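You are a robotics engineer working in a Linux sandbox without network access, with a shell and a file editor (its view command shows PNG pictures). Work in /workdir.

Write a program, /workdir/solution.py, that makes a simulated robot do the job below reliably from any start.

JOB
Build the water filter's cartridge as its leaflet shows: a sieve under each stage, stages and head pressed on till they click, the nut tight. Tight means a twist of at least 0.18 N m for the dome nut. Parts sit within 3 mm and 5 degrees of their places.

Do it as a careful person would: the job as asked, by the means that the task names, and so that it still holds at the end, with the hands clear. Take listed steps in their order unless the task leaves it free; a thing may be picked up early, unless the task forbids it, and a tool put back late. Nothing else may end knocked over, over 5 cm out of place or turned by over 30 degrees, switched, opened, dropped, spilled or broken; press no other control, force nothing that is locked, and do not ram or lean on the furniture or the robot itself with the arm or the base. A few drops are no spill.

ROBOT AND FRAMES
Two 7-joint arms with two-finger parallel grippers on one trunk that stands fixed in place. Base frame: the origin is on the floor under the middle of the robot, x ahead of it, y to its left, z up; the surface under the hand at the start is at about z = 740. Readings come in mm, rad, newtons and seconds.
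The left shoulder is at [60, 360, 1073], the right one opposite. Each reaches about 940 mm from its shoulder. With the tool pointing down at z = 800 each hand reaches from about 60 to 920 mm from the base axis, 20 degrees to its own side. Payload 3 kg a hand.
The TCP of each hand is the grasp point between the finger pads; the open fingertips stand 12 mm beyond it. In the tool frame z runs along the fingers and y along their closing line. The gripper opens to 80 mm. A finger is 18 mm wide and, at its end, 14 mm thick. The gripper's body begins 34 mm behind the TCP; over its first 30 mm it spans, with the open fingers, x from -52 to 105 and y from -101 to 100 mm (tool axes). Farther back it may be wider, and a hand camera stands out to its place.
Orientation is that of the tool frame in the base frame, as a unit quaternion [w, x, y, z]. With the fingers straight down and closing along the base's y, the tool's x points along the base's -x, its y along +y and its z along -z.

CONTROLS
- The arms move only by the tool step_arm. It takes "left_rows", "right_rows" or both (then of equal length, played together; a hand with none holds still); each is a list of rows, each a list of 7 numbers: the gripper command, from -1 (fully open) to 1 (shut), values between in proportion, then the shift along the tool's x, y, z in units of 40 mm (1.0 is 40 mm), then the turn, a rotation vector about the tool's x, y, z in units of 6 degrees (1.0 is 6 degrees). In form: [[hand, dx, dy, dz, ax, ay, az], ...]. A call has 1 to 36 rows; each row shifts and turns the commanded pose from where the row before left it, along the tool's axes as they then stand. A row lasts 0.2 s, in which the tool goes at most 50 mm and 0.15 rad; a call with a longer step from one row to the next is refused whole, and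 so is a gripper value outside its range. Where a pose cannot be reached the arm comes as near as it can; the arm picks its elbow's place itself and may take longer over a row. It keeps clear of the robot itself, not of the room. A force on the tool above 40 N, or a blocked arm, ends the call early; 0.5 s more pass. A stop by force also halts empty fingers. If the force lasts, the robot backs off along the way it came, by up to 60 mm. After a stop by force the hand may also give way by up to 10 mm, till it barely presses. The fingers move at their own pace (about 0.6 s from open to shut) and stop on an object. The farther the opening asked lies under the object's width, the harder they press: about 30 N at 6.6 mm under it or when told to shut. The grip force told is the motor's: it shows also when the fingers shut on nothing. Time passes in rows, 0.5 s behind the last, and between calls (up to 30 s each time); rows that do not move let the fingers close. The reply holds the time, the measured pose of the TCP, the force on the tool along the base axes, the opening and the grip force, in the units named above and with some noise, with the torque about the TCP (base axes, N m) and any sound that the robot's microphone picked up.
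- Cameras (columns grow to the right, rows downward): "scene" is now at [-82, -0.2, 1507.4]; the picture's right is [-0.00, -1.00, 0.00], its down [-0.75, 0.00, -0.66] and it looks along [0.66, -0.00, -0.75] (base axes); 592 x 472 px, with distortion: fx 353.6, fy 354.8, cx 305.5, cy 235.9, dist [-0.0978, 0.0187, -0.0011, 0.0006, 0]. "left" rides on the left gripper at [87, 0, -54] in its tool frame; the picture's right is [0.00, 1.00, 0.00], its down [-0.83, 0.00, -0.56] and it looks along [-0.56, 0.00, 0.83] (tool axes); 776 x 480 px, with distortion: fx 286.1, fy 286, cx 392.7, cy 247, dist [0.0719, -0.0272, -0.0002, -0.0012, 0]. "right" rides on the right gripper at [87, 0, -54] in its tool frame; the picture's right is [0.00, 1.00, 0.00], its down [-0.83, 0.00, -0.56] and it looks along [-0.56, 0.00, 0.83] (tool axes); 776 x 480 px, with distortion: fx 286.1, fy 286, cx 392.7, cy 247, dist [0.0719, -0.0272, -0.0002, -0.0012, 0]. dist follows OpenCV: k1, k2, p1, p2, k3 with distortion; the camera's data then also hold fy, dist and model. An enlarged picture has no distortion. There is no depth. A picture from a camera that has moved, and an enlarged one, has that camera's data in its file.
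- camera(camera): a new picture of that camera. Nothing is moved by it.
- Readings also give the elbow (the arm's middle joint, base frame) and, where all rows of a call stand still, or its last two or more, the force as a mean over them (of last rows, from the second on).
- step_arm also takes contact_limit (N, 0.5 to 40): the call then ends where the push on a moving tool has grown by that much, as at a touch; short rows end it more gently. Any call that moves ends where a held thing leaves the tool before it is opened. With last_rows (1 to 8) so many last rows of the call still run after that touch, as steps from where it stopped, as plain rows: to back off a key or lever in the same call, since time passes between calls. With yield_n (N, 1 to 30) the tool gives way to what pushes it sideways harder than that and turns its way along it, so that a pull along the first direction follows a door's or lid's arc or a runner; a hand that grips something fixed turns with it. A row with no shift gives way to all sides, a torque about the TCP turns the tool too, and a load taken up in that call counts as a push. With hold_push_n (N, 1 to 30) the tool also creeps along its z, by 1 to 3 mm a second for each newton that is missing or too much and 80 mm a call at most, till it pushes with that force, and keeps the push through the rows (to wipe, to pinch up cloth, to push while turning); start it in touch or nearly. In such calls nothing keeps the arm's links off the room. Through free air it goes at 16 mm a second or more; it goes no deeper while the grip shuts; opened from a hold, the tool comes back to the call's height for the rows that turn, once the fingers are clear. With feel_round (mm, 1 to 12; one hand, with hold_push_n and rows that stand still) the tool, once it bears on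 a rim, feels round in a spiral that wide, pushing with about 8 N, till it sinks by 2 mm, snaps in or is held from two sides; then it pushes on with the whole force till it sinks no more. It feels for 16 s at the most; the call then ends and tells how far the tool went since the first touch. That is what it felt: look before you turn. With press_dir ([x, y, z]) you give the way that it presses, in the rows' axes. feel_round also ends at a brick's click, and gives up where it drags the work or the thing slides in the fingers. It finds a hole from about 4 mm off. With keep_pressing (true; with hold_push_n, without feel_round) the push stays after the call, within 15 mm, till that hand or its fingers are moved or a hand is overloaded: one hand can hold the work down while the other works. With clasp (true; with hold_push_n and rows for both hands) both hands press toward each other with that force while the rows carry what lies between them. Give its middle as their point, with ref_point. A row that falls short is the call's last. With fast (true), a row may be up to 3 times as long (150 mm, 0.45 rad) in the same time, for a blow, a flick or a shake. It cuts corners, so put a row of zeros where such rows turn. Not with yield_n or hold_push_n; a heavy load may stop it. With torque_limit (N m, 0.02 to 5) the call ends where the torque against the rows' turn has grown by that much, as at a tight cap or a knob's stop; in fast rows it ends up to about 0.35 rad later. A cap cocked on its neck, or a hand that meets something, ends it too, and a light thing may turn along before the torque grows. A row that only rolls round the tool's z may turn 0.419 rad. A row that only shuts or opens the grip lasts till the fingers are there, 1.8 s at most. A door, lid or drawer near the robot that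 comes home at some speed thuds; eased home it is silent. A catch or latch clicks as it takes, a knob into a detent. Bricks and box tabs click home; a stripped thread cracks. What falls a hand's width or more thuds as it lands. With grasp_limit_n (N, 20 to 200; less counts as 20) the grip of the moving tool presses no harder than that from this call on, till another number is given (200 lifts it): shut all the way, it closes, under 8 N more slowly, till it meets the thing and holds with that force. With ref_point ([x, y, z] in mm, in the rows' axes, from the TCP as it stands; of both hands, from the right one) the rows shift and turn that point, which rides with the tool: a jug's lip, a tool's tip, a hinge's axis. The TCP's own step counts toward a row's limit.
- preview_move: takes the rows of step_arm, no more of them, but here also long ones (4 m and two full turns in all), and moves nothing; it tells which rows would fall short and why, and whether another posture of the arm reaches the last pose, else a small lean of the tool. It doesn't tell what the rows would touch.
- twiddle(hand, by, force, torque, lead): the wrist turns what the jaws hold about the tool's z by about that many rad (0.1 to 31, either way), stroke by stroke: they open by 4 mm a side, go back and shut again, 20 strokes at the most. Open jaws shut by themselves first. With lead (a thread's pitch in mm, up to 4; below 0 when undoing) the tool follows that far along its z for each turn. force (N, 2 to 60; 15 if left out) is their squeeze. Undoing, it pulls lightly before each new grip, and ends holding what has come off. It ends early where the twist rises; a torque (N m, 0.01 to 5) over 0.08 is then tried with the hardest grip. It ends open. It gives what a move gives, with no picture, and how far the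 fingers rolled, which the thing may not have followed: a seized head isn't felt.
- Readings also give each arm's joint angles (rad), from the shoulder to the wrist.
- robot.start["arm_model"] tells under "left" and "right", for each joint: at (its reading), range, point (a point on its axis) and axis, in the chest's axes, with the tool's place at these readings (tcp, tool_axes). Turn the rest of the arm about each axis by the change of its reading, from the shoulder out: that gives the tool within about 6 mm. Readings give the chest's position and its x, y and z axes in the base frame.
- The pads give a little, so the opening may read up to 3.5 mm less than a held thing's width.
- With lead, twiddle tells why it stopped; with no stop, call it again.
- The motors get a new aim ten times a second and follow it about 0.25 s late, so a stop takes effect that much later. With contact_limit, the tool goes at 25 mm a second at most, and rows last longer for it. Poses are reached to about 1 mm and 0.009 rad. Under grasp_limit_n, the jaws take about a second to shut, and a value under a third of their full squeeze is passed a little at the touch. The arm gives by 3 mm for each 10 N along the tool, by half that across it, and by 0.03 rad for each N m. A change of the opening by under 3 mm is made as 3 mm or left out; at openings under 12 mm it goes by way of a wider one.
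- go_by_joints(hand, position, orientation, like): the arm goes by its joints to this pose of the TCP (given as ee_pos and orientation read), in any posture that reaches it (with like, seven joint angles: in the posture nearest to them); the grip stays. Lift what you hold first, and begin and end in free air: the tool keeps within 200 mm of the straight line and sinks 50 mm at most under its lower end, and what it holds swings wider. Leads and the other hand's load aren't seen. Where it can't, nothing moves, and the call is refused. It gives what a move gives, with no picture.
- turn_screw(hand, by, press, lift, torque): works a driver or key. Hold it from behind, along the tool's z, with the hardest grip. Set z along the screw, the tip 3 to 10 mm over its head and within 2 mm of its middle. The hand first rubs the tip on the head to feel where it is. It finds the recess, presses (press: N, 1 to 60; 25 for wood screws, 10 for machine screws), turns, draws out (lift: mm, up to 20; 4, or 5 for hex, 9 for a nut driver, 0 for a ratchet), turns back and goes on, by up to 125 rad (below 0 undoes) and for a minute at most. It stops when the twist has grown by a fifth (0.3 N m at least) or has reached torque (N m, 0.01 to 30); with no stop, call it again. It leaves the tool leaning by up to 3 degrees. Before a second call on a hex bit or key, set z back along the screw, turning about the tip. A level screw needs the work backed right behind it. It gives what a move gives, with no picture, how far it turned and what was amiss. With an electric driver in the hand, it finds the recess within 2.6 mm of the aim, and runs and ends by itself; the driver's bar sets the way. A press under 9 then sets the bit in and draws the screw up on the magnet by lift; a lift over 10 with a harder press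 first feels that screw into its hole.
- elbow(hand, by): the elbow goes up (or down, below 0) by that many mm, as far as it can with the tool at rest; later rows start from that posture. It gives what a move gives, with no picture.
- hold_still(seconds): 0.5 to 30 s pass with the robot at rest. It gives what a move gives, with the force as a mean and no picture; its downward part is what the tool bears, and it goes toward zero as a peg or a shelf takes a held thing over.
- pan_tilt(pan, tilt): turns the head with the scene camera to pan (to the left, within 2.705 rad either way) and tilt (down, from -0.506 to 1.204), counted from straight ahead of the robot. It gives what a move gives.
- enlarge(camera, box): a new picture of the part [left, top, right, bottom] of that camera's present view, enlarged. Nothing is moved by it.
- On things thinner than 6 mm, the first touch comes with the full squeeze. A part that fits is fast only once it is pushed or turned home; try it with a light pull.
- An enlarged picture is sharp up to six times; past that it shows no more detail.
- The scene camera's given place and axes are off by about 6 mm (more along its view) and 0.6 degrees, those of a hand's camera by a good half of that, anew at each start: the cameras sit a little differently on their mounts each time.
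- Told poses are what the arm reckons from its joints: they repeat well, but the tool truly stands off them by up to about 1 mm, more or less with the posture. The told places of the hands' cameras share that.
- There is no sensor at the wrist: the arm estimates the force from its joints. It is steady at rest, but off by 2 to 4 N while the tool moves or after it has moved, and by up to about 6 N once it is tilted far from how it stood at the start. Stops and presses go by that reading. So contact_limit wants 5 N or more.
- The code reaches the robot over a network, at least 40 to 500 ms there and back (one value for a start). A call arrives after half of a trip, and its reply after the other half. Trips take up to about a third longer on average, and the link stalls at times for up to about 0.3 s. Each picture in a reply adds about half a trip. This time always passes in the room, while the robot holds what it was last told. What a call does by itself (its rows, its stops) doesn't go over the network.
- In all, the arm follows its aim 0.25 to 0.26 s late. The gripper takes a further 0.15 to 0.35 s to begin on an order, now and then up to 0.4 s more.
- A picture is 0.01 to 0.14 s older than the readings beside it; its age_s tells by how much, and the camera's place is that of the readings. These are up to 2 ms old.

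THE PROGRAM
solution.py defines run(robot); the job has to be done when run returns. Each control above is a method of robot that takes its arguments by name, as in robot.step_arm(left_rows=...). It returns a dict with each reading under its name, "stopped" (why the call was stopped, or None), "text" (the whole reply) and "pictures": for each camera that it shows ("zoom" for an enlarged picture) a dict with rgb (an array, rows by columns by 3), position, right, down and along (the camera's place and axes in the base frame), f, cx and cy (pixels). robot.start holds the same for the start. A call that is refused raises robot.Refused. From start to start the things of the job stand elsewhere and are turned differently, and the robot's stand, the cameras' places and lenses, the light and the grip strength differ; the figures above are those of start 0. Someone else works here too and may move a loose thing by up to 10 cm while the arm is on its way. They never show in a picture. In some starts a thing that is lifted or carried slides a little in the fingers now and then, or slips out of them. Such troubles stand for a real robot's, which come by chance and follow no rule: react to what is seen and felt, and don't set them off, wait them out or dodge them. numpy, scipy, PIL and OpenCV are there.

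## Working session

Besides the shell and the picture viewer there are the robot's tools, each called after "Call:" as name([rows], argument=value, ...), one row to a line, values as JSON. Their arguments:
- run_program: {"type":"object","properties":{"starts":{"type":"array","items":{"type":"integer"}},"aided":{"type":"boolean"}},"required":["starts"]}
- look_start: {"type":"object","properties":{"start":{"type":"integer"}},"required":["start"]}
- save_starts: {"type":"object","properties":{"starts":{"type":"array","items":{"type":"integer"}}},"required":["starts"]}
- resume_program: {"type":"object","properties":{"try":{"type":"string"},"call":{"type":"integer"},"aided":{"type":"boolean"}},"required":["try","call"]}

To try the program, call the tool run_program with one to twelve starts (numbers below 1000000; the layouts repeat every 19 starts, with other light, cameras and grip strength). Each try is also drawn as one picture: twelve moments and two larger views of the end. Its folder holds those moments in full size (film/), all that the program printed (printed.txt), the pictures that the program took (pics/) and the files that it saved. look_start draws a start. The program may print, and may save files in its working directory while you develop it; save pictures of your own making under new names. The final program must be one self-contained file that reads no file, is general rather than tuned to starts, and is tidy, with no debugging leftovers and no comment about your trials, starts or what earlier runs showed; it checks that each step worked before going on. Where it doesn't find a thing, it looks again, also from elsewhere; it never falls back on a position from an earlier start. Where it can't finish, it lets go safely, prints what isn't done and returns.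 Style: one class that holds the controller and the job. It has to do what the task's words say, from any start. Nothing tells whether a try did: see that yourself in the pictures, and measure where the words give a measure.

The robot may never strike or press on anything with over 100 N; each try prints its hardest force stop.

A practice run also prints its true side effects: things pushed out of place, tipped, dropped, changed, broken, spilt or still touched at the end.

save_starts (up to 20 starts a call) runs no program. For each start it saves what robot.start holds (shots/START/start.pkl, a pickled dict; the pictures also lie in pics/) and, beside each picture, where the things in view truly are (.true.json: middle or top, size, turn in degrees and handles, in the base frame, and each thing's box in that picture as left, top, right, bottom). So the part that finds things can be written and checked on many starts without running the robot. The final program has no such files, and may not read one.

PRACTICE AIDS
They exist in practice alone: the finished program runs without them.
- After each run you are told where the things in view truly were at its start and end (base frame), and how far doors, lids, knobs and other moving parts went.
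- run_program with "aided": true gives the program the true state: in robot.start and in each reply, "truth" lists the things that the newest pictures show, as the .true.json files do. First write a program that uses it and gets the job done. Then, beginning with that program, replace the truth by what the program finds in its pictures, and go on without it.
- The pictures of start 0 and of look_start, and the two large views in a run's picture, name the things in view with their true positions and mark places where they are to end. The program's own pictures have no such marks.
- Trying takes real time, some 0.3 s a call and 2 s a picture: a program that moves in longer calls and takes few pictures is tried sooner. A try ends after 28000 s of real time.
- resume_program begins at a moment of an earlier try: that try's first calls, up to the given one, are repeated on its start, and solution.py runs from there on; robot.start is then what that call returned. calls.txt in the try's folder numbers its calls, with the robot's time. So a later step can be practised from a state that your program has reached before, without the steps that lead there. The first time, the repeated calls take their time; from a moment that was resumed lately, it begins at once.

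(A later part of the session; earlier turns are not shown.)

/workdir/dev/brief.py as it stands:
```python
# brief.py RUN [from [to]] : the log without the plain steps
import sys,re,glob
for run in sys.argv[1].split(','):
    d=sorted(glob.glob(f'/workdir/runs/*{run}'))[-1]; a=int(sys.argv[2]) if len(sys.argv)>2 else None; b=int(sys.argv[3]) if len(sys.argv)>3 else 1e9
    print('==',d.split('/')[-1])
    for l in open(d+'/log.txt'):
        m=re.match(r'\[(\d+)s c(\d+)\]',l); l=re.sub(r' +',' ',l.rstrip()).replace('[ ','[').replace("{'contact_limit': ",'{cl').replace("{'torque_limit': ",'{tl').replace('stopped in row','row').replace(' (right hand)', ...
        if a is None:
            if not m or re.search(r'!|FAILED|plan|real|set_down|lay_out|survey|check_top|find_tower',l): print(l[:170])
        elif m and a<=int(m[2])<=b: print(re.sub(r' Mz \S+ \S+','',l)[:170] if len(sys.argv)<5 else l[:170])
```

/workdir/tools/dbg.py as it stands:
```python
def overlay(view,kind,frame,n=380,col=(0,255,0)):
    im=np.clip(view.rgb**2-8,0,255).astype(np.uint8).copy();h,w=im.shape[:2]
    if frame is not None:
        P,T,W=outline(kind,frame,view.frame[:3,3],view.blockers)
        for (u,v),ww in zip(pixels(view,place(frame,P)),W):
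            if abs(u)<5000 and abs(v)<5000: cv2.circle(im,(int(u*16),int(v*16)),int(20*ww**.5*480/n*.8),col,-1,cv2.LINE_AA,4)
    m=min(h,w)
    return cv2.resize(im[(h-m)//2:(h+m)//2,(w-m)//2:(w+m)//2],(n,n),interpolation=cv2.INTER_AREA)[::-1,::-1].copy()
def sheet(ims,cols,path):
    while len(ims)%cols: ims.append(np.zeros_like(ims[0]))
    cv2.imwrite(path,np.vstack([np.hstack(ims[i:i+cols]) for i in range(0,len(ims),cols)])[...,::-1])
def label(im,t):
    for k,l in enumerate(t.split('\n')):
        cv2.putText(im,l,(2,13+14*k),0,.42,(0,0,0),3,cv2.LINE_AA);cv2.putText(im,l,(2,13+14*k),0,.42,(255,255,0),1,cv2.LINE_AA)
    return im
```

Call:
run_program(starts=[88,90,91,92,93,77,81,82,87,89,78,94])

```text
start 88: the program ran to its end; ended at 782 s after 414 calls; force stops 0; side effects: none; picture: runs/026_start88/film.png
truly, at the start (base frame, mm): sieve disc middle [684.0, 38.0, 758.0], turned -96.0 degrees; sieve disc middle [528.0, 76.0, 747.0], turned 133.0 degrees; sieve disc middle [603.0, 76.0, 758.0], turned -96.0 degrees; sieve disc middle [679.0, 239.0, 758.0], turned -164.0 degrees; rubber seal middle [579.0, -213.0, 762.0], turned -96.0 degrees; ceramic dome middle [630.0, -317.0, 774.0], turned -79.0 degrees; clay bead stage middle [524.0, -300.0, 775.0], turned 177.0 degrees; sand stage middle [767.0, 30.0, 775.0], turned -16.0 degrees; zeolite stage middle [789.0, -221.0, 775.0], turned 117.0 degrees; carbon stage middle [774.0, 269.0, 769.0], turned 18.0 degrees; cartridge head middle [665.0, -211.0, 793.0], turned -96.0 degrees; dome nut middle [641.0, -401.0, 762.0], turned 97.0 degrees; mineral stone cage middle [677.0, -87.0, 784.0], turned -96.0 degrees; filter parts board middle [677.0, -87.0, 750.0], turned -96.0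 degrees
truly, at the end (base frame, mm): sieve disc middle [681.0, -88.0, 914.0], turned -72.0 degrees; sieve disc middle [681.0, -88.0, 844.0], turned 111.0 degrees; sieve disc middle [681.0, -88.0, 808.0], turned -102.0 degrees; sieve disc middle [682.0, -88.0, 879.0], turned 174.0 degrees; rubber seal middle [682.0, -88.0, 974.0], turned -137.0 degrees; ceramic dome middle [681.0, -87.0, 999.0], turned -29.0 degrees; clay bead stage middle [681.0, -88.0, 829.0], turned -160.0 degrees; sand stage middle [681.0, -88.0, 864.0], turned -10.0 degrees; zeolite stage middle [681.0, -88.0, 899.0], turned 168.0 degrees; carbon stage middle [681.0, -88.0, 934.0], turned 75.0 degrees; cartridge head middle [681.0, -88.0, 988.0], turned -116.0 degrees; dome nut middle [681.0, -88.0, 1032.0], turned -57.0 degrees
Setback: the left arm was stopped on its way.
The cartridge is built.

start 90: the program ran to its end; ended at 1049 s after 521 calls; force stops 0; side effects: none; picture: runs/026_start90/film.png
truly, at the start (base frame, mm): sieve disc middle [626.0, 135.0, 758.0], turned -91.0 degrees; sieve disc middle [623.0, 220.0, 758.0], turned -91.0 degrees; sieve disc middle [378.0, 72.0, 747.0], turned -20.0 degrees; sieve disc middle [502.0, 258.0, 758.0], turned -6.0 degrees; rubber seal middle [540.0, -124.0, 762.0], turned -91.0 degrees; ceramic dome middle [595.0, -304.0, 774.0], turned 126.0 degrees; clay bead stage middle [701.0, -305.0, 775.0], turned -151.0 degrees; sand stage middle [730.0, 135.0, 775.0], turned 113.0 degrees; zeolite stage middle [740.0, -193.0, 775.0], turned 34.0 degrees; carbon stage middle [717.0, 397.0, 769.0], turned -167.0 degrees; cartridge head middle [463.0, -133.0, 765.0], turned 40.0 degrees; dome nut middle [678.0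, -113.0, 762.0], turned 158.0 degrees; mineral stone cage middle [628.0, 9.0, 784.0], turned -91.0 degrees; filter parts board middle [628.0, 9.0, 750.0], turned -91.0 degrees
truly, at the end (base frame, mm): sieve disc middle [635.0, 11.0, 879.0], turned -5.0 degrees; sieve disc middle [633.0, 11.0, 808.0], turned -109.0 degrees; sieve disc middle [634.0, 11.0, 844.0], turned -7.0 degrees; sieve disc middle [633.0, 10.0, 914.0], turned -25.0 degrees; rubber seal middle [634.0, 11.0, 974.0], turned -82.0 degrees; ceramic dome middle [634.0, 11.0, 999.0], turned 154.0 degrees; clay bead stage middle [634.0, 11.0, 829.0], turned -119.0 degrees; sand stage middle [634.0, 11.0, 864.0], turned 95.0 degrees; zeolite stage middle [634.0, 11.0, 899.0], turned 50.0 degrees; carbon stage middle [634.0, 11.0, 934.0], turned -40.0 degrees; cartridge head middle [634.0, 11.0, 988.0], turned -74.0 degrees; dome nut middle [634.0, 11.0, 1032.0], turned -54.0 degrees
Setback: the nut left the hand.
Setback: the carbon stage left the hand.
Setback: the carbon stage left the hand.
The cartridge is built.

start 91: the program ran to its end; ended at 758 s after 427 calls; force stops 0; side effects: none; picture: runs/026_start91/film.png
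truly, at the start (base frame, mm): sieve disc middle [491.0, 137.0, 747.0], turned 171.0 degrees; sieve disc middle [646.0, 190.0, 758.0], turned -83.0 degrees; sieve disc middle [574.0, 126.0, 758.0], turned -83.0 degrees; sieve disc middle [658.0, 368.0, 747.0], turned 73.0 degrees; rubber seal middle [614.0, -162.0, 762.0], turned -83.0 degrees; ceramic dome middle [704.0, -349.0, 774.0], turned -8.0 degrees; clay bead stage middle [833.0, -374.0, 763.0], turned 179.0 degrees; sand stage middle [781.0, 122.0, 775.0], turned 60.0 degrees; zeolite stage middle [630.0, -256.0, 775.0], turned 117.0 degrees; carbon stage middle [778.0, 256.0, 775.0], turned -73.0 degrees; cartridge head middle [697.0, -141.0, 793.0], turned -83.0 degrees; dome nut middle [773.0, -303.0, 762.0], turned -108.0 degrees; mineral stone cage middle [682.0, -17.0, 784.0], turned -83.0 degrees; filter parts board middle [682.0, -17.0, 750.0], turned -83.0 degrees
truly, at the end (base frame, mm): sieve disc middle [684.0, -19.0, 879.0], turned 168.0 degrees; sieve disc middle [684.0, -19.0, 844.0], turned -100.0 degrees; sieve disc middle [684.0, -19.0, 808.0], turned -84.0 degrees; sieve disc middle [683.0, -19.0, 914.0], turned 41.0 degrees; rubber seal middle [685.0, -18.0, 974.0], turned -72.0 degrees; ceramic dome middle [684.0, -18.0, 999.0], turned 18.0 degrees; clay bead stage middle [684.0, -18.0, 829.0], turned -107.0 degrees; sand stage middle [684.0, -18.0, 864.0], turned 44.0 degrees; zeolite stage middle [684.0, -18.0, 899.0], turned 130.0 degrees; carbon stage middle [684.0, -18.0, 934.0], turned -91.0 degrees; cartridge head middle [684.0, -18.0, 988.0], turned -114.0 degrees; dome nut middle [684.0, -18.0, 1032.0], turned -60.0 degrees
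Setback: the clay stage is not where it was.
The cartridge is built.

start 92: the program ran to its end; ended at 915 s after 458 calls; force stops 0; side effects: none; picture: runs/026_start92/film.png
truly, at the start (base frame, mm): sieve disc middle [403.0, 92.0, 747.0], turned -78.0 degrees; sieve disc middle [605.0, 112.0, 758.0], turned -68.0 degrees; sieve disc middle [501.0, 101.0, 758.0], turned 3.0 degrees; sieve disc middle [562.0, 235.0, 758.0], turned -138.0 degrees; rubber seal middle [524.0, -193.0, 762.0], turned -91.0 degrees; ceramic dome middle [434.0, -317.0, 762.0], turned -135.0 degrees; clay bead stage middle [672.0, -394.0, 775.0], turned -177.0 degrees; sand stage middle [717.0, 163.0, 775.0], turned 30.0 degrees; zeolite stage middle [705.0, -283.0, 775.0], turned -117.0 degrees; carbon stage middle [705.0, 297.0, 770.0], turned 103.0 degrees; cartridge head middle [609.0, -184.0, 793.0], turned -91.0 degrees; dome nut middle [682.0, -160.0, 762.0], turned -137.0 degrees; mineral stone cage middle [611.0, -59.0, 784.0], turned -91.0 degrees; filter parts board middle [611.0, -59.0, 750.0], turned -91.0 degrees
truly, at the end (base frame, mm): sieve disc middle [613.0, -61.0, 879.0], turned -74.0 degrees; sieve disc middle [614.0, -61.0, 808.0], turned -76.0 degrees; sieve disc middle [613.0, -61.0, 844.0], turned -6.0 degrees; sieve disc middle [613.0, -61.0, 914.0], turned -115.0 degrees; rubber seal middle [613.0, -62.0, 974.0], turned -101.0 degrees; ceramic dome middle [614.0, -60.0, 999.0], turned -125.0 degrees; clay bead stage middle [613.0, -61.0, 829.0], turned -150.0 degrees; sand stage middle [613.0, -61.0, 864.0], turned 5.0 degrees; zeolite stage middle [613.0, -61.0, 899.0], turned -93.0 degrees; carbon stage middle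 [613.0, -61.0, 934.0], turned 164.0 degrees; cartridge head middle [613.0, -61.0, 988.0], turned -121.0 degrees; dome nut middle [613.0, -61.0, 1032.0], turned 92.0 degrees
Setback: the sieve is not where it was.
Setback: the carbon stage left the hand.
The cartridge is built.

start 93: the program ran to its end; ended at 1980 s after 862 calls; force stops 0; side effects: none; picture: runs/026_start93/film.png
truly, at the start (base frame, mm): sieve disc middle [690.0, 77.0, 758.0], turned -86.0 degrees; sieve disc middle [679.0, 161.0, 758.0], turned -86.0 degrees; sieve disc middle [603.0, 101.0, 758.0], turned -86.0 degrees; sieve disc middle [527.0, 174.0, 753.0], turned -133.0 degrees; rubber seal middle [629.0, -188.0, 762.0], turned -86.0 degrees; ceramic dome middle [721.0, -329.0, 774.0], turned 88.0 degrees; clay bead stage middle [821.0, -372.0, 775.0], turned 89.0 degrees; sand stage middle [636.0, 304.0, 770.0], turned -107.0 degrees; zeolite stage middle [843.0, -266.0, 775.0], turned 68.0 degrees; carbon stage middle [788.0, 128.0, 775.0], turned 118.0 degrees; cartridge head middle [480.0, 93.0, 760.0], turned -178.0 degrees; dome nut middle [887.0, -192.0, 749.0], turned -94.0 degrees; mineral stone cage middle [704.0, -47.0, 784.0], turned -86.0 degrees; filter parts board middle [704.0, -47.0, 750.0], turned -86.0 degrees
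truly, at the end (base frame, mm): sieve disc middle [711.0, -46.0, 808.0], turned -14.0 degrees; sieve disc middle [710.0, -48.0, 879.0], turned -64.0 degrees; sieve disc middle [711.0, -48.0, 844.0], turned -89.0 degrees; sieve disc middle [710.0, -47.0, 914.0], turned -125.0 degrees; rubber seal middle [711.0, -47.0, 974.0], turned -80.0 degrees; ceramic dome middle [711.0, -47.0, 999.0], turned 112.0 degrees; clay bead stage middle [710.0, -47.0, 829.0], turned 100.0 degrees; sand stage middle [710.0, -47.0, 864.0], turned -52.0 degrees; zeolite stage middle [710.0, -47.0, 899.0], turned 92.0 degrees; carbon stage middle [710.0, -47.0, 934.0], turned 100.0 degrees; cartridge head middle [710.0, -47.0, 988.0], turned 71.0 degrees; dome nut middle [710.0, -47.0, 1032.0], turned 80.0 degrees
Setback: there is no clear way for the left arm.
Setback: the sieve is not where it was.
Setback: the nut is not in sight.
Setback: the nut is not in sight.
Setback: the nut is not in sight.
Setback: the nut is not in sight.
The cartridge is built.

start 77: the program ran to its end; ended at 858 s after 422 calls; force stops 0; side effects: none; picture: runs/026_start77/film.png
truly, at the start (base frame, mm): sieve disc middle [669.0, 40.0, 758.0], turned -95.0 degrees; sieve disc middle [671.0, 125.0, 758.0], turned -95.0 degrees; sieve disc middle [549.0, 99.0, 758.0], turned -109.0 degrees; sieve disc middle [617.0, 197.0, 758.0], turned -169.0 degrees; rubber seal middle [567.0, -212.0, 762.0], turned -95.0 degrees; ceramic dome middle [743.0, -238.0, 774.0], turned 90.0 degrees; clay bead stage middle [668.0, -459.0, 763.0], turned -131.0 degrees; sand stage middle [785.0, -110.0, 775.0], turned -171.0 degrees; zeolite stage middle [766.0, -348.0, 775.0], turned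 -173.0 degrees; carbon stage middle [743.0, 196.0, 775.0], turned -59.0 degrees; cartridge head middle [652.0, -210.0, 793.0], turned -95.0 degrees; dome nut middle [747.0, -454.0, 750.0], turned 163.0 degrees; mineral stone cage middle [663.0, -85.0, 784.0], turned -95.0 degrees; filter parts board middle [663.0, -85.0, 750.0], turned -95.0 degrees; filter cartridge leaflet middle [921.0, -333.0, 873.0], turned -94.0 degrees
truly, at the end (base frame, mm): sieve disc middle [665.0, -85.0, 808.0], turned -69.0 degrees; sieve disc middle [665.0, -85.0, 844.0], turned -132.0 degrees; sieve disc middle [665.0, -84.0, 879.0], turned -116.0 degrees; sieve disc middle [665.0, -85.0, 914.0], turned 169.0 degrees; rubber seal middle [666.0, -84.0, 974.0], turned -90.0 degrees; ceramic dome middle [665.0, -84.0, 999.0], turned 53.0 degrees; clay bead stage middle [665.0, -84.0, 829.0], turned -91.0 degrees; sand stage middle [665.0, -84.0, 864.0], turned -177.0 degrees; zeolite stage middle [665.0, -84.0, 899.0], turned -149.0 degrees; carbon stage middle [665.0, -84.0, 934.0], turned -81.0 degrees; cartridge head middle [665.0, -84.0, 988.0], turned -113.0 degrees; dome nut middle [665.0, -84.0, 1032.0], turned -65.0 degrees
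The cartridge is built.

start 81: the program ran to its end; ended at 790 s after 422 calls; force stops 0; side effects: none; picture: runs/026_start81/film.png
truly, at the start (base frame, mm): sieve disc middle [516.0, 161.0, 758.0], turned -96.0 degrees; sieve disc middle [610.0, 197.0, 758.0], turned 97.0 degrees; sieve disc middle [366.0, 138.0, 747.0], turned -82.0 degrees; sieve disc middle [626.0, 374.0, 747.0], turned 2.0 degrees; rubber seal middle [522.0, -124.0, 762.0], turned -91.0 degrees; ceramic dome middle [604.0, -360.0, 768.0], turned -9.0 degrees; clay bead stage middle [494.0, -264.0, 775.0], turned -149.0 degrees; sand stage middle [529.0, 252.0, 775.0], turned 102.0 degrees; zeolite stage middle [737.0, -146.0, 775.0], turned 173.0 degrees; carbon stage middle [690.0, 287.0, 775.0], turned -91.0 degrees; cartridge head middle [607.0, -116.0, 793.0], turned -91.0 degrees; dome nut middle [673.0, -366.0, 750.0], turned 116.0 degrees; mineral stone cage middle [609.0, 9.0, 784.0], turned -91.0 degrees; filter parts board middle [609.0, 9.0, 750.0], turned -91.0 degrees; filter cartridge leaflet middle [879.0, -221.0, 873.0], turned -91.0 degrees; syrup stand leaflet middle [888.0, 228.0, 873.0], turned -91.0 degrees
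truly, at the end (base frame, mm): sieve disc middle [616.0, 12.0, 808.0], turned -22.0 degrees; sieve disc middle [617.0, 12.0, 844.0], turned 67.0 degrees; sieve disc middle [616.0, 12.0, 914.0], turned 28.0 degrees; rubber seal middle [617.0, 12.0, 974.0], turned -88.0 degrees; ceramic dome middle [617.0, 12.0, 999.0], turned 25.0 degrees; clay bead stage middle [616.0, 12.0, 829.0], turned -130.0 degrees; sand stage middle [616.0, 12.0, 864.0], turned 83.0 degrees; zeolite stage middle [616.0, 12.0, 899.0], turned -169.0 degrees; carbon stage middle [616.0, 12.0, 934.0], turned -124.0 degrees; cartridge head middle [616.0, 12.0, 988.0], turned -102.0 degrees; dome nut middle [616.0, 12.0, 1032.0], turned -48.0 degrees
Setback: the sieve left the hand.
The cartridge is built.

start 82: the program ran to its end; ended at 909 s after 510 calls; force stops 0; side effects: none; picture: runs/026_start82/film.png
truly, at the start (base frame, mm): sieve disc middle [635.0, 87.0, 758.0], turned -92.0 degrees; sieve disc middle [634.0, 172.0, 758.0], turned -92.0 degrees; sieve disc middle [507.0, 143.0, 758.0], turned 15.0 degrees; sieve disc middle [531.0, 238.0, 758.0], turned -138.0 degrees; rubber seal middle [545.0, -170.0, 762.0], turned -92.0 degrees; ceramic dome middle [760.0, -131.0, 774.0], turned -159.0 degrees; clay bead stage middle [743.0, -317.0, 775.0], turned 120.0 degrees; sand stage middle [736.0, 75.0, 775.0], turned 69.0 degrees; zeolite stage middle [645.0, -260.0, 775.0], turned -95.0 degrees; carbon stage middle [738.0, 274.0, 775.0], turned -27.0 degrees; cartridge head middle [630.0, -163.0, 793.0], turned -92.0 degrees; dome nut middle [491.0, -306.0, 762.0], turned 121.0 degrees; mineral stone cage middle [635.0, -38.0, 784.0], turned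 -92.0 degrees; filter parts board middle [635.0, -38.0, 750.0], turned -92.0 degrees; filter cartridge leaflet middle [900.0, -274.0, 873.0], turned -92.0 degrees
truly, at the end (base frame, mm): sieve disc middle [640.0, -41.0, 879.0], turned -66.0 degrees; sieve disc middle [640.0, -39.0, 808.0], turned -112.0 degrees; sieve disc middle [640.0, -41.0, 844.0], turned 11.0 degrees; sieve disc middle [640.0, -42.0, 914.0], turned -159.0 degrees; rubber seal middle [640.0, -41.0, 974.0], turned -85.0 degrees; ceramic dome middle [640.0, -41.0, 999.0], turned 167.0 degrees; clay bead stage middle [640.0, -41.0, 829.0], turned -163.0 degrees; sand stage middle [640.0, -41.0, 864.0], turned 49.0 degrees; zeolite stage middle [640.0, -41.0, 899.0], turned -112.0 degrees; carbon stage middle [640.0, -41.0, 934.0], turned -62.0 degrees; cartridge head middle [640.0, -41.0, 988.0], turned -107.0 degrees; dome nut middle [640.0, -41.0, 1032.0], turned 115.0 degrees
Setback: the clay stage left the hand.
Setback: the dome left the hand.
Setback: the dome is not where it was.
Setback: the nut left the hand.
The cartridge is built.

start 87: the program ran to its end; ended at 914 s after 416 calls; force stops 0; side effects: none; picture: runs/026_start87/film.png
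truly, at the start (base frame, mm): sieve disc middle [657.0, 61.0, 758.0], turned -88.0 degrees; sieve disc middle [671.0, 132.0, 758.0], turned -10.0 degrees; sieve disc middle [495.0, 138.0, 747.0], turned -140.0 degrees; sieve disc middle [570.0, 160.0, 758.0], turned 172.0 degrees; rubber seal middle [588.0, -202.0, 762.0], turned -88.0 degrees; ceramic dome middle [785.0, 2.0, 774.0], turned 168.0 degrees; clay bead stage middle [515.0, -283.0, 769.0], turned 106.0 degrees; sand stage middle [804.0, -99.0, 775.0], turned 92.0 degrees; zeolite stage middle [665.0, -383.0, 775.0], turned 78.0 degrees; carbon stage middle [691.0, 263.0, 775.0], turned -47.0 degrees; cartridge head middle [673.0, -189.0, 793.0], turned -88.0 degrees; dome nut middle [782.0, -417.0, 753.0], turned 95.0 degrees; mineral stone cage middle [667.0, -64.0, 784.0], turned -88.0 degrees; filter parts board middle [667.0, -64.0, 750.0], turned -88.0 degrees; filter cartridge leaflet middle [950.0, -277.0, 873.0], turned -88.0 degrees
truly, at the end (base frame, mm): sieve disc middle [675.0, -63.0, 808.0], turned -64.0 degrees; sieve disc middle [675.0, -62.0, 844.0], turned -1.0 degrees; sieve disc middle [674.0, -62.0, 914.0], turned -157.0 degrees; sieve disc middle [675.0, -62.0, 879.0], turned 152.0 degrees; rubber seal middle [675.0, -62.0, 974.0], turned -103.0 degrees; ceramic dome middle [675.0, -63.0, 999.0], turned -170.0 degrees; clay bead stage middle [674.0, -62.0, 829.0], turned 130.0 degrees; sand stage middle [674.0, -62.0, 864.0], turned 88.0 degrees; zeolite stage middle [674.0, -62.0, 899.0], turned 103.0 degrees; carbon stage middle [674.0, -62.0, 934.0], turned -68.0 degrees; cartridge head middle [674.0, -62.0, 988.0], turned -125.0 degrees; dome nut middle [674.0, -62.0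, 1032.0], turned 99.0 degrees
Setback: the nut is not where it was.
The cartridge is built.

start 89: the program ran to its end; ended at 979 s after 438 calls; force stops 0; side effects: none; picture: runs/026_start89/film.png
truly, at the start (base frame, mm): sieve disc middle [694.0, 135.0, 758.0], turned -96.0 degrees; sieve disc middle [697.0, 220.0, 758.0], turned -96.0 degrees; sieve disc middle [627.0, 167.0, 758.0], turned -16.0 degrees; sieve disc middle [571.0, 313.0, 757.0], turned 106.0 degrees; rubber seal middle [588.0, -116.0, 762.0], turned -96.0 degrees; ceramic dome middle [807.0, -126.0, 774.0], turned -92.0 degrees; clay bead stage middle [699.0, -357.0, 769.0], turned 60.0 degrees; sand stage middle [668.0, 401.0, 768.0], turned -177.0 degrees; zeolite stage middle [806.0, -2.0, 775.0], turned 170.0 degrees; carbon stage middle [779.0, 339.0, 775.0], turned -83.0 degrees; cartridge head middle [470.0, -116.0, 760.0], turned -175.0 degrees; dome nut middle [620.0, -276.0, 762.0], turned -75.0 degrees; mineral stone cage middle [686.0, 10.0, 784.0], turned -96.0 degrees; filter parts board middle [686.0, 10.0, 750.0], turned -96.0 degrees; filter cartridge leaflet middle [936.0, -241.0, 873.0], turned -96.0 degrees; syrup stand leaflet middle [981.0, 207.0, 873.0], turned -96.0 degrees
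truly, at the end (base frame, mm): sieve disc middle [692.0, 11.0, 808.0], turned -40.0 degrees; sieve disc middle [690.0, 10.0, 879.0], turned -126.0 degrees; sieve disc middle [691.0, 11.0, 844.0], turned -31.0 degrees; sieve disc middle [690.0, 10.0, 914.0], turned -97.0 degrees; rubber seal middle [691.0, 10.0, 974.0], turned -98.0 degrees; ceramic dome middle [692.0, 11.0, 999.0], turned -80.0 degrees; clay bead stage middle [691.0, 10.0, 829.0], turned 7.0 degrees; sand stage middle [691.0, 10.0, 864.0], turned 71.0 degrees; zeolite stage middle [691.0, 10.0, 899.0], turned -163.0 degrees; carbon stage middle [691.0, 10.0, 934.0], turned -115.0 degrees; cartridge head middle [691.0, 10.0, 988.0], turned -63.0 degrees; dome nut middle [691.0, 10.0, 1032.0], turned 118.0 degrees
The cartridge is built.

start 78: the program ran to its end; ended at 917 s after 469 calls; force stops 0; side effects: none; picture: runs/026_start78/film.png
truly, at the start (base frame, mm): sieve disc middle [498.0, -37.0, 747.0], turned 116.0 degrees; sieve disc middle [680.0, -9.0, 758.0], turned 101.0 degrees; sieve disc middle [579.0, -25.0, 758.0], turned -87.0 degrees; sieve disc middle [638.0, 159.0, 758.0], turned 55.0 degrees; rubber seal middle [601.0, -315.0, 762.0], turned -87.0 degrees; ceramic dome middle [682.0, -444.0, 774.0], turned 112.0 degrees; clay bead stage middle [802.0, -231.0, 775.0], turned -155.0 degrees; sand stage middle [762.0, -40.0, 775.0], turned 15.0 degrees; zeolite stage middle [818.0, -405.0, 775.0], turned -178.0 degrees; carbon stage middle [765.0, 130.0, 775.0], turned -144.0 degrees; cartridge head middle [685.0, -300.0, 793.0], turned -87.0 degrees; dome nut middle [856.0, -528.0, 748.0], turned 37.0 degrees; mineral stone cage middle [678.0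, -175.0, 784.0], turned -87.0 degrees; filter parts board middle [678.0, -175.0, 750.0], turned -87.0 degrees; syrup stand leaflet middle [938.0, 66.0, 873.0], turned -87.0 degrees
truly, at the end (base frame, mm): sieve disc middle [680.0, -172.0, 808.0], turned -16.0 degrees; sieve disc middle [680.0, -173.0, 844.0], turned -130.0 degrees; sieve disc middle [679.0, -172.0, 914.0], turned 24.0 degrees; rubber seal middle [680.0, -172.0, 974.0], turned -99.0 degrees; ceramic dome middle [680.0, -172.0, 999.0], turned 148.0 degrees; clay bead stage middle [679.0, -172.0, 829.0], turned -152.0 degrees; sand stage middle [679.0, -172.0, 864.0], turned 1.0 degrees; zeolite stage middle [679.0, -172.0, 899.0], turned -163.0 degrees; carbon stage middle [679.0, -172.0, 934.0], turned -172.0 degrees; cartridge head middle [679.0, -172.0, 988.0], turned -119.0 degrees; dome nut middle [679.0, -172.0, 1032.0], turned -73.0 degrees
Setback: the nut left the hand.
The cartridge is built.

start 94: the program ran to its end; ended at 969 s after 447 calls; force stops 0; side effects: none; picture: runs/026_start94/film.png
truly, at the start (base frame, mm): sieve disc middle [693.0, 74.0, 758.0], turned -96.0 degrees; sieve disc middle [698.0, 159.0, 758.0], turned -96.0 degrees; sieve disc middle [612.0, 113.0, 758.0], turned -96.0 degrees; sieve disc middle [541.0, 218.0, 747.0], turned 120.0 degrees; rubber seal middle [586.0, -176.0, 762.0], turned -96.0 degrees; ceramic dome middle [580.0, -276.0, 774.0], turned -25.0 degrees; clay bead stage middle [764.0, -286.0, 775.0], turned -105.0 degrees; sand stage middle [789.0, 124.0, 775.0], turned -96.0 degrees; zeolite stage middle [760.0, -429.0, 768.0], turned 59.0 degrees; carbon stage middle [832.0, 325.0, 769.0], turned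 -18.0 degrees; cartridge head middle [675.0, -205.0, 772.0], turned -14.0 degrees; dome nut middle [644.0, -405.0, 750.0], turned -21.0 degrees; mineral stone cage middle [685.0, -51.0, 784.0], turned -96.0 degrees; filter parts board middle [685.0, -51.0, 750.0], turned -96.0 degrees
truly, at the end (base frame, mm): sieve disc middle [690.0, -49.0, 808.0], turned -25.0 degrees; sieve disc middle [691.0, -49.0, 879.0], turned -116.0 degrees; sieve disc middle [690.0, -49.0, 844.0], turned -100.0 degrees; sieve disc middle [690.0, -49.0, 914.0], turned 71.0 degrees; rubber seal middle [691.0, -49.0, 974.0], turned -140.0 degrees; ceramic dome middle [691.0, -49.0, 999.0], turned -37.0 degrees; clay bead stage middle [690.0, -49.0, 829.0], turned -78.0 degrees; sand stage middle [690.0, -49.0, 864.0], turned -114.0 degrees; zeolite stage middle [690.0, -49.0, 899.0], turned 94.0 degrees; carbon stage middle [690.0, -49.0, 934.0], turned 30.0 degrees; cartridge head middle [690.0, -49.0, 988.0], turned -131.0 degrees; dome nut middle [690.0, -49.0, 1032.0], turned 85.0 degrees
The cartridge is built.
```

```bash
cd /workdir && cp -r src dev/src_v5 && for d in runs/026_*; do grep -B4 -E '!!.*(left the hand|stopped on)' $d/log.txt | sed -E 's/ Mz \S+ \S+//; s/stopped in //; s/\((left|right) hand\)//' | tr -s ' ' | grep -E "step|!!" | cut -c1-135 | sed "s/^/${d: -2} /"; done
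```

```text
78 [636s c328] step r 5 [ 481.5 -272.2 806.3] F [0.4 0.2 0.3] w 12.5 33 
78 [639s c329] step r 12 [ 479.3 -260.3 805.3] F [2.6 1.4 1.6] w 0.0 26 row 10 : the held thing left the tool
78 [640s c330] !! set_down the nut left the hand
81 [131s c59] step l 1 [515.3 161.1 767.5] F [-0.4 -0.5 -0.1] w 10.9 31 
81 [133s c60] step l 5 [515.3 161.6 817.5] F [ 1.2 -1.5 -0.3] w 0.0 24 row 5 : the held thing left the tool
81 [136s c62] step l 1 [515.2 161.5 817.3] F [ 1.1 -1.6 -0.2] w 0.0 24 
81 [136s c62] !! pick the sieve left the hand
82 [218s c110] step r 1 [ 742.5 -317.5 788.3] F [ 1.3 -0.7 -1.1] w 58.0 27 
82 [220s c111] step r 5 [ 742.2 -317.8 838.4] F [ 0.8 0.1 -0.8] w 48.0 0 row 5 : the held thing left the tool
82 [222s c113] step r 1 [ 742.4 -316.7 838.2] F [ 0.9 -0.3 -1.4] w 0.0 21 
82 [222s c113] !! pick the clay stage left the hand
82 [584s c323] step r 1 [ 420.8 -109.5 760.1] F [0.8 0.2 0.3] w 56.6 27 
82 [586s c324] step r 5 [ 420.9 -109.1 809.5] F [ 0.7 -0.8 -1.7] w 46.5 0 row 5 : the held thing left the tool
82 [588s c326] step r 1 [ 420.7 -108.9 811.7] F [ 1.1 -0.3 -1.8] w 0.0 20 
82 [588s c326] !! pick the dome left the hand
82 [698s c386] step r 1 [ 492. -306.9 766. ] F [ 1.1 -0.7 -0.1] w 18.9 27 
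82 [700s c387] step r 5 [ 491.6 -306.8 815.8] F [ 0.5 -0.8 -1.3] w 0.0 15 row 5 : the held thing left the tool
82 [702s c389] step r 1 [ 491.5 -306.7 815.7] F [ 0.4 -0.7 -1.3] w 0.0 15 
82 [702s c389] !! pick the nut left the hand
88 [222s c116] step l 14 [766.1 28.6 848.1] F [-0.2 -1. 1.1] w 80.1 0 
88 [227s c118] step l 1 [766.7 29.7 825.2] F [-0.3 -0.3 2.8] w 80.1 0 
88 [229s c119] step l 7 {'contact_limit': 9} [766.7 29.4 810. ] F [-0.8 -1.1 3.4] w 80.1 0 row 6 : touch
88 [229s c119] !! pick the left arm was stopped on its way
90 [205s c74] step r 10 [435.9 -44.6 798. ] F [ 0.5 -0.4 -0.8] w 0.0 32 row 10 : the held thing left the tool
90 [207s c76] step r 1 [436. -43.7 798.9] F [-0.1 -0.3 -0.7] w 0.0 31 
90 [207s c76] !! set_down the nut left the hand
90 [482s c237] step l 1 [714.1 410. 769.4] F [ 2.2 5.1 -3. ] w 57.4 40 
90 [483s c238] step l 5 [713.6 409.8 819.7] F [ 2.6 4.1 -4.6] w 57.4 40 
90 [486s c239] step l 19 [683.2 260. 887.9] F [ 0.9 3.1 -3.3] w 0.0 30 row 8 : the held thing left the tool
90 [487s c240] !! press_on the carbon stage left the hand
90 [631s c295] step l 1 [568. 197.4 787.3] F [0.2 0.6 0. ] w 57.0 40 
90 [632s c296] step l 5 [568.1 197.3 837.4] F [-0.8 -0.1 -2.7] w 57.0 40 
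90 [634s c297] step l 16 [567.8 198. 968.6] F [ 0.8 0.2 -1.1] w 4.0 0 thud row 5 : the held thing left the tool
90 [636s c298] !! press_on the carbon stage left the hand
92 [448s c229] step l 1 [704.9 300.6 782.3] F [ 0.1 -0.6 0.6] w 58.0 35 
92 [450s c230] step l 5 [704.2 300.5 832. ] F [-0.8 -0.5 -1.5] w 58.0 35 
92 [452s c231] step l 14 [659.8 122.9 916.2] F [ 0.8 -1.9 -0.7] w 5.8 0 thud row 7 : the held thing left the tool
92 [454s c232] !! press_on the carbon stage left the hand
```

```bash
cd /workdir && python3 dev/brief.py 026_start93 | grep -v "check_top .* mark" | cut -c1-128 | head -75
```

```text
== 026_start93
[5s c2] find_tower
[10s c7] seek#0 find_tower cage mark 0.77 score 9479 at [703.9 -47.5 755.3] tilt 0.0 vs guess [0.5 1.3 3.3]
[62s c31] survey
[212s c80] lay_out
[212s c82] survey
[243s c93] plan sieve ('left', 'w', 11.0, 'open', 33, 'lean', 0, 'slope', 16, 'heading', 33, 'tilt', 0, 'spare', 0) 0.1s
[243s c93] !! pick there is no clear way for the left arm
[243s c93] lay_out
[243s c95] survey
[278s c106] plan sieve ('left', 'w', 11.0, 'open', 33, 'lean', 0, 'slope', 16, 'heading', -70, 'tilt', 0, 'spare', 0) 0.1s
[293s c113] set_down left
[309s c120] plan head ('left', 'w', 10.0, 'open', 32, 'lean', -60, 'slope', 53, 'heading', -178, 'tilt', 10, 'spare', 0) 2.1s
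[319s c122] plan head ('left', 'w', 10.0, 'open', 32, 'lean', -75, 'slope', 38, 'heading', -178, 'tilt', 20, 'spare', 0) 2.3s
[336s c129] set_down left
[278s c137] DONE lay_out
[356s c139] survey
[383s c150] plan sieve ('left', 'w', 11.0, 'open', 33, 'lean', 0, 'slope', 0, 'heading', -105, 'tilt', None, 'spare', 0) 0.1s
[418s c170] survey
[447s c181] plan clay stage ('right', 'w', 58.0, 'open', 80, 'lean', 0, 'slope', 0, 'heading', 15, 'tilt', None, 'spare', 0) 0.2
[487s c203] survey
[518s c214] plan sieve ('left', 'w', 11.0, 'open', 33, 'lean', 0, 'slope', 0, 'heading', -30, 'tilt', None, 'spare', 0) 0.1s
[556s c236] survey
[587s c247] plan sand stage ('left', 'w', 58.0, 'open', 80, 'lean', 0, 'slope', 24, 'heading', -86, 'tilt', None, 'spare', 0) 0.
[637s c268] survey
[664s c279] plan sieve ('left', 'w', 11.0, 'open', 33, 'lean', 0, 'slope', 0, 'heading', -15, 'tilt', None, 'spare', 0) 0.1s
[667s c281] !! pick the sieve is not where it was
[672s c282] check_top sieve
[685s c290] survey
[714s c302] plan sieve ('left', 'w', 11.0, 'open', 33, 'lean', 0, 'slope', 0, 'heading', -60, 'tilt', None, 'spare', 0) 0.1s
[750s c325] survey
[778s c336] plan zeolite stage ('right', 'w', 58.0, 'open', 80, 'lean', 0, 'slope', 0, 'heading', 0, 'tilt', None, 'spare', 0) 0
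[816s c356] survey
[845s c367] plan sieve ('right', 'w', 11.0, 'open', 33, 'lean', 0, 'slope', 0, 'heading', 45, 'tilt', None, 'spare', 0) 0.1s
[881s c387] survey
[912s c398] plan carbon stage ('left', 'w', 58.0, 'open', 80, 'lean', 0, 'slope', 0, 'heading', -15, 'tilt', None, 'spare', 0) 0
[953s c417] survey
[983s c428] plan head ('left', 'w', 10.0, 'open', 32, 'lean', 0, 'slope', 0, 'heading', -30, 'tilt', None, 'spare', 0) 0.2s
[1022s c448] survey
[1051s c459] plan seal ('right', 'w', 41.8, 'open', 64, 'lean', 0, 'slope', 1, 'heading', 15, 'tilt', None, 'spare', 0) 0.2s
[1101s c481] check_top seal
[1113s c487] survey
[1139s c498] plan dome ('right', 'w', 58.0, 'open', 80, 'lean', 0, 'slope', 0, 'heading', 0, 'tilt', None, 'spare', 0) 0.2s
[1184s c522] survey
[1285s c560] !! start_nut the nut is not in sight
[1285s c560] check_top nut
[1299s c567] survey
[1399s c606] !! start_nut the nut is not in sight
[1399s c606] check_top nut
[1413s c613] survey
[1507s c651] !! start_nut the nut is not in sight
[1507s c651] check_top nut
[1520s c658] survey
[1612s c696] !! start_nut the nut is not in sight
[1612s c696] check_top nut
[1626s c703] survey
[1680s c723] plan nut ('right', 'w', 41.4, 'open', 49, 'lean', 30, 'slope', 30, 'heading', -180, 'tilt', 90, 'spare', -3) 1.3s
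[1698s c730] set_down right
[1727s c741] plan nut ('left', 'w', 42.5, 'open', 50, 'lean', -30, 'slope', 30, 'heading', -45, 'tilt', 5, 'spare', 0) 8.7s
[1756s c749] set_down left
[1777s c758] plan nut ('right', 'w', 19.0, 'open', 41, 'lean', 0, 'slope', 0, 'heading', -65, 'tilt', None, 'spare', 0) 0.1s
[1980s c862] real 3509 cpu 766
```

```bash
cd /workdir && ls && wc -l src/*.py && cat mk.sh && cat dev/wrap.py
```

```text
__pycache__
dev
mk.sh
pics
runs
shots
solution.py
src
start0
tools
view
  264 src/a_shapes.py
  130 src/b_fit.py
  263 src/c_find.py
   80 src/d_arm.py
   95 src/e_grips.py
  899 src/f_job.py
 1731 total
#!/bin/bash
# mk.sh dev | final
cd /workdir
if [ "$1" = final ]; then cat src/*.py > solution.py; else cat src/*.py tools/dbg.py dev/wrap.py "${@:2}" > solution.py; fi
python3 -m py_compile solution.py && wc -l solution.py


# ======== development wrapper (not part of the final program)
import time as _time, pickle as _pickle, traceback as _tb
np.set_printoptions(precision=1,suppress=True,linewidth=200)
_LOG=open('log.txt','w'); _IMS=[]; _B=[None]; _T0=_time.time(); _N=[0]; _V=[]
def log(*a): print(f'[{_B[0].now["time"] if _B[0] else 0:.0f}s c{_N[0]}]',*a,file=_LOG,flush=True)
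def _keep(view,tag,**k):
    _V.append(dict(tag=tag,call=_N[0],jpg=cv2.imencode('.jpg',np.clip(view.rgb**2-8+.5,0,255).astype(np.uint8),[1,93])[1],view={a:b for a,b in vars(view).items() if a not in('rgb','known')},known=cv2.imencode('.png',view.known.astype(np.uint8))[1],**k))
_seek=seek
def seek(view,kind,guesses,slack,tries,*a):
    f=_seek(view,kind,guesses,slack,tries,*a); who=_tb.extract_stack()[-2].name
    who=[x.name for x in _tb.extract_stack() if x.name not in('recognise','seek','<genexpr>','<listcomp>','g')][-1]
    log(f'  seek#{len(_IMS)} {who} {kind} mark {f.mark:.2f} score {f.score:.0f} at',f.frame[:3,3],'tilt',round(angle(f.frame[:3,2],Z),1),'vs guess',f.frame[:3,3]-guesses[0][:3,3])
    _IMS.append(label(overlay(view,kind,f.frame,240),f'{len(_IMS)} {who}\n{kind} {f.mark:.2f}')); _keep(view,who,kind=kind,frame=f.frame,guess=guesses[0],n=len(_IMS)-1)
    return f
_cf=confirm
def confirm(view,kind,guesses,*a):
    f=_cf(view,kind,guesses,*a); who=[x.name for x in _tb.extract_stack() if x.name not in('confirm','g','<genexpr>')][-1]
    log(f'  conf#{len(_IMS)} {who} {kind} mark {f.mark:.2f} at',f.frame[:3,3],'tilt',round(angle(f.frame[:3,2],Z),1),'vs guess',f.frame[:3,3]-guesses[0][:3,3],round(unlike(kind,f.frame,guesses[0])))
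    _IMS.append(label(overlay(view,kind,f.frame,240),f'{len(_IMS)} {who}\n{kind} {f.mark:.2f}')); _keep(view,who,kind=kind,frame=f.frame,guess=guesses[0],n=len(_IMS)-1)
    return f
_fs=fit_stack; _FS=[]
def fit_stack(view,stack):
    r=_fs(view,stack); _FS.append((r[1],view,[(k,pose(r[0])@f) for k,f in stack])); return r
_fm=fit_mount
def fit_mount(views,cage):
    r=_fm(views,cage); log('mount',r[0][:3,3],np.degrees(step_between(np.eye(4),r[0])[3:]).round(2).tolist(),r[1][:3,3],round(r[2],2))
    for v in views: _IMS.append(label(overlay(v,'cage',r[1],240),f'{len(_IMS)} mount')); _keep(v,'mount',frame=cage)
    return r
import functools as _ft
def _wrap(name,after=None):
    f=getattr(CartridgeBuilder,name)
    def g(self,*a,**k):
        _B[0]=self; t=_time.process_time()
        if not after: log(name,*[x.kind if hasattr(x,'kind') else x for x in a if isinstance(x,str) or hasattr(x,'kind')])
        try: r=f(self,*a,**k)
        except RuntimeError as e:
            if not getattr(e,'told',0): e.told=1; log('!!',name,e)
            raise
        if after: after(self,r,a,k,_time.process_time()-t)
        return r
    g.__name__=name; setattr(CartridgeBuilder,name,g)
def _call(s,r,a,k,t):
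    _N[0]+=1
    if a[0]=='step_arm':
        h='left' if 'left_rows' in k else 'right'
        log('    step',h[0],len(k[h+'_rows']),{x:y for x,y in k.items() if 'rows' not in x} or '',s.tool(h)[:3,3],'F',np.array(r[h+'_ft_force']),'Mz',r['left_moment'][2],r['right_moment'][2],'w',r[h+'_grip_width'],round(r[h+'_grasp_force']),r.get('heard') or '',(r['stopped'] or '').replace('the force on the tool changed by as much as was asked','touch').split(';')[0][:130])
    elif a[0]!='enlarge': log('   ',a[0],r['stopped'])
_wrap('call',_call)
_wrap('plan',lambda s,r,a,k,t: _tb.extract_stack()[-3].name=='pick' and log(' plan',a[0].kind,r and (r.hand,'w',round(float(r.grip.width),1),'open',round(float(r.grip.opening)),'lean',r.grip.lean,'slope',round(angle(r.tool[:3,2],-Z)),'heading',round(heading_of(r.tool[:3,1])-90),'tilt',r.tilt,'spare',r.how['spare']),f'{t:.1f}s'))
_wrap('see_load',lambda s,r,a,k,t: log(' load',s.held[a[0]].frame[:3,3],'axis',s.held[a[0]].frame[:3,2].round(3).tolist()))
def _tower(s,r,a,k,t):
    q,v,st=max(_FS,key=lambda x:x[0]); _FS.clear(); log(f' tower#{len(_IMS)}',st[-1][0],st[-1][1][:3,3],round(q,2))
    _IMS.append(label(overlay(v,*st[-1],240),f'{len(_IMS)} tower {q:.2f}')); _keep(v,'tower',stack=st,n=len(_IMS)-1)
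_wrap('fit_tower',_tower)
_wrap('stroke',lambda s,r,a,k,t: log(' stroke',a[1],'tight',r))
_wrap('see_nut',lambda s,r,a,k,t: log(' nut above seat',round(r,2)))
_wrap('map_table',lambda s,r,a,k,t: log(' board',s.board[0][1],s.board[1][:2,3],round(heading_of(s.board[1][:3,0]),1),[(l[1][:2,3],round(heading_of(l[1][:3,1])-90,1)) for l in s.leaflets]))
for _n in('survey','pick','set_down','lay_in','press_on','slip_on','push_down','start_nut','tighten','check_top','find_tower','lay_out','calibrate'): _wrap(_n)
_wrap('forget',lambda s,r,a,k,t: _tb.extract_stack()[-3].name=='drop_gone' and log('!gone',a[0].kind,a[0].frame[:3,3]))
def _add(s,r,a,k,t):
    log('DONE' if r else 'FAILED',a[0].__name__,*a[1:]); _K[0]+=1
    _STATE[_N[0]]={k:_pickle.dumps(v) for k,v in {**vars(s),'skip':_K[0]}.items() if k not in('robot','now','tried')}
_STATE={}; _K=[0]; _wrap('persist',_add)
_run=run
def run(robot):
    try: _run(robot)
    except Exception: log(_tb.format_exc()); print(_tb.format_exc()[-700:])
    log('real',round(_time.time()-_T0),'cpu',round(_time.process_time()))
    for i in range(0,len(_IMS),48): sheet(_IMS[i:i+48],8,f'sheet{i//48}.jpg')
    _pickle.dump(_V,open('views.pkl','wb')); _pickle.dump(_STATE,open('state.pkl','wb'))
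```

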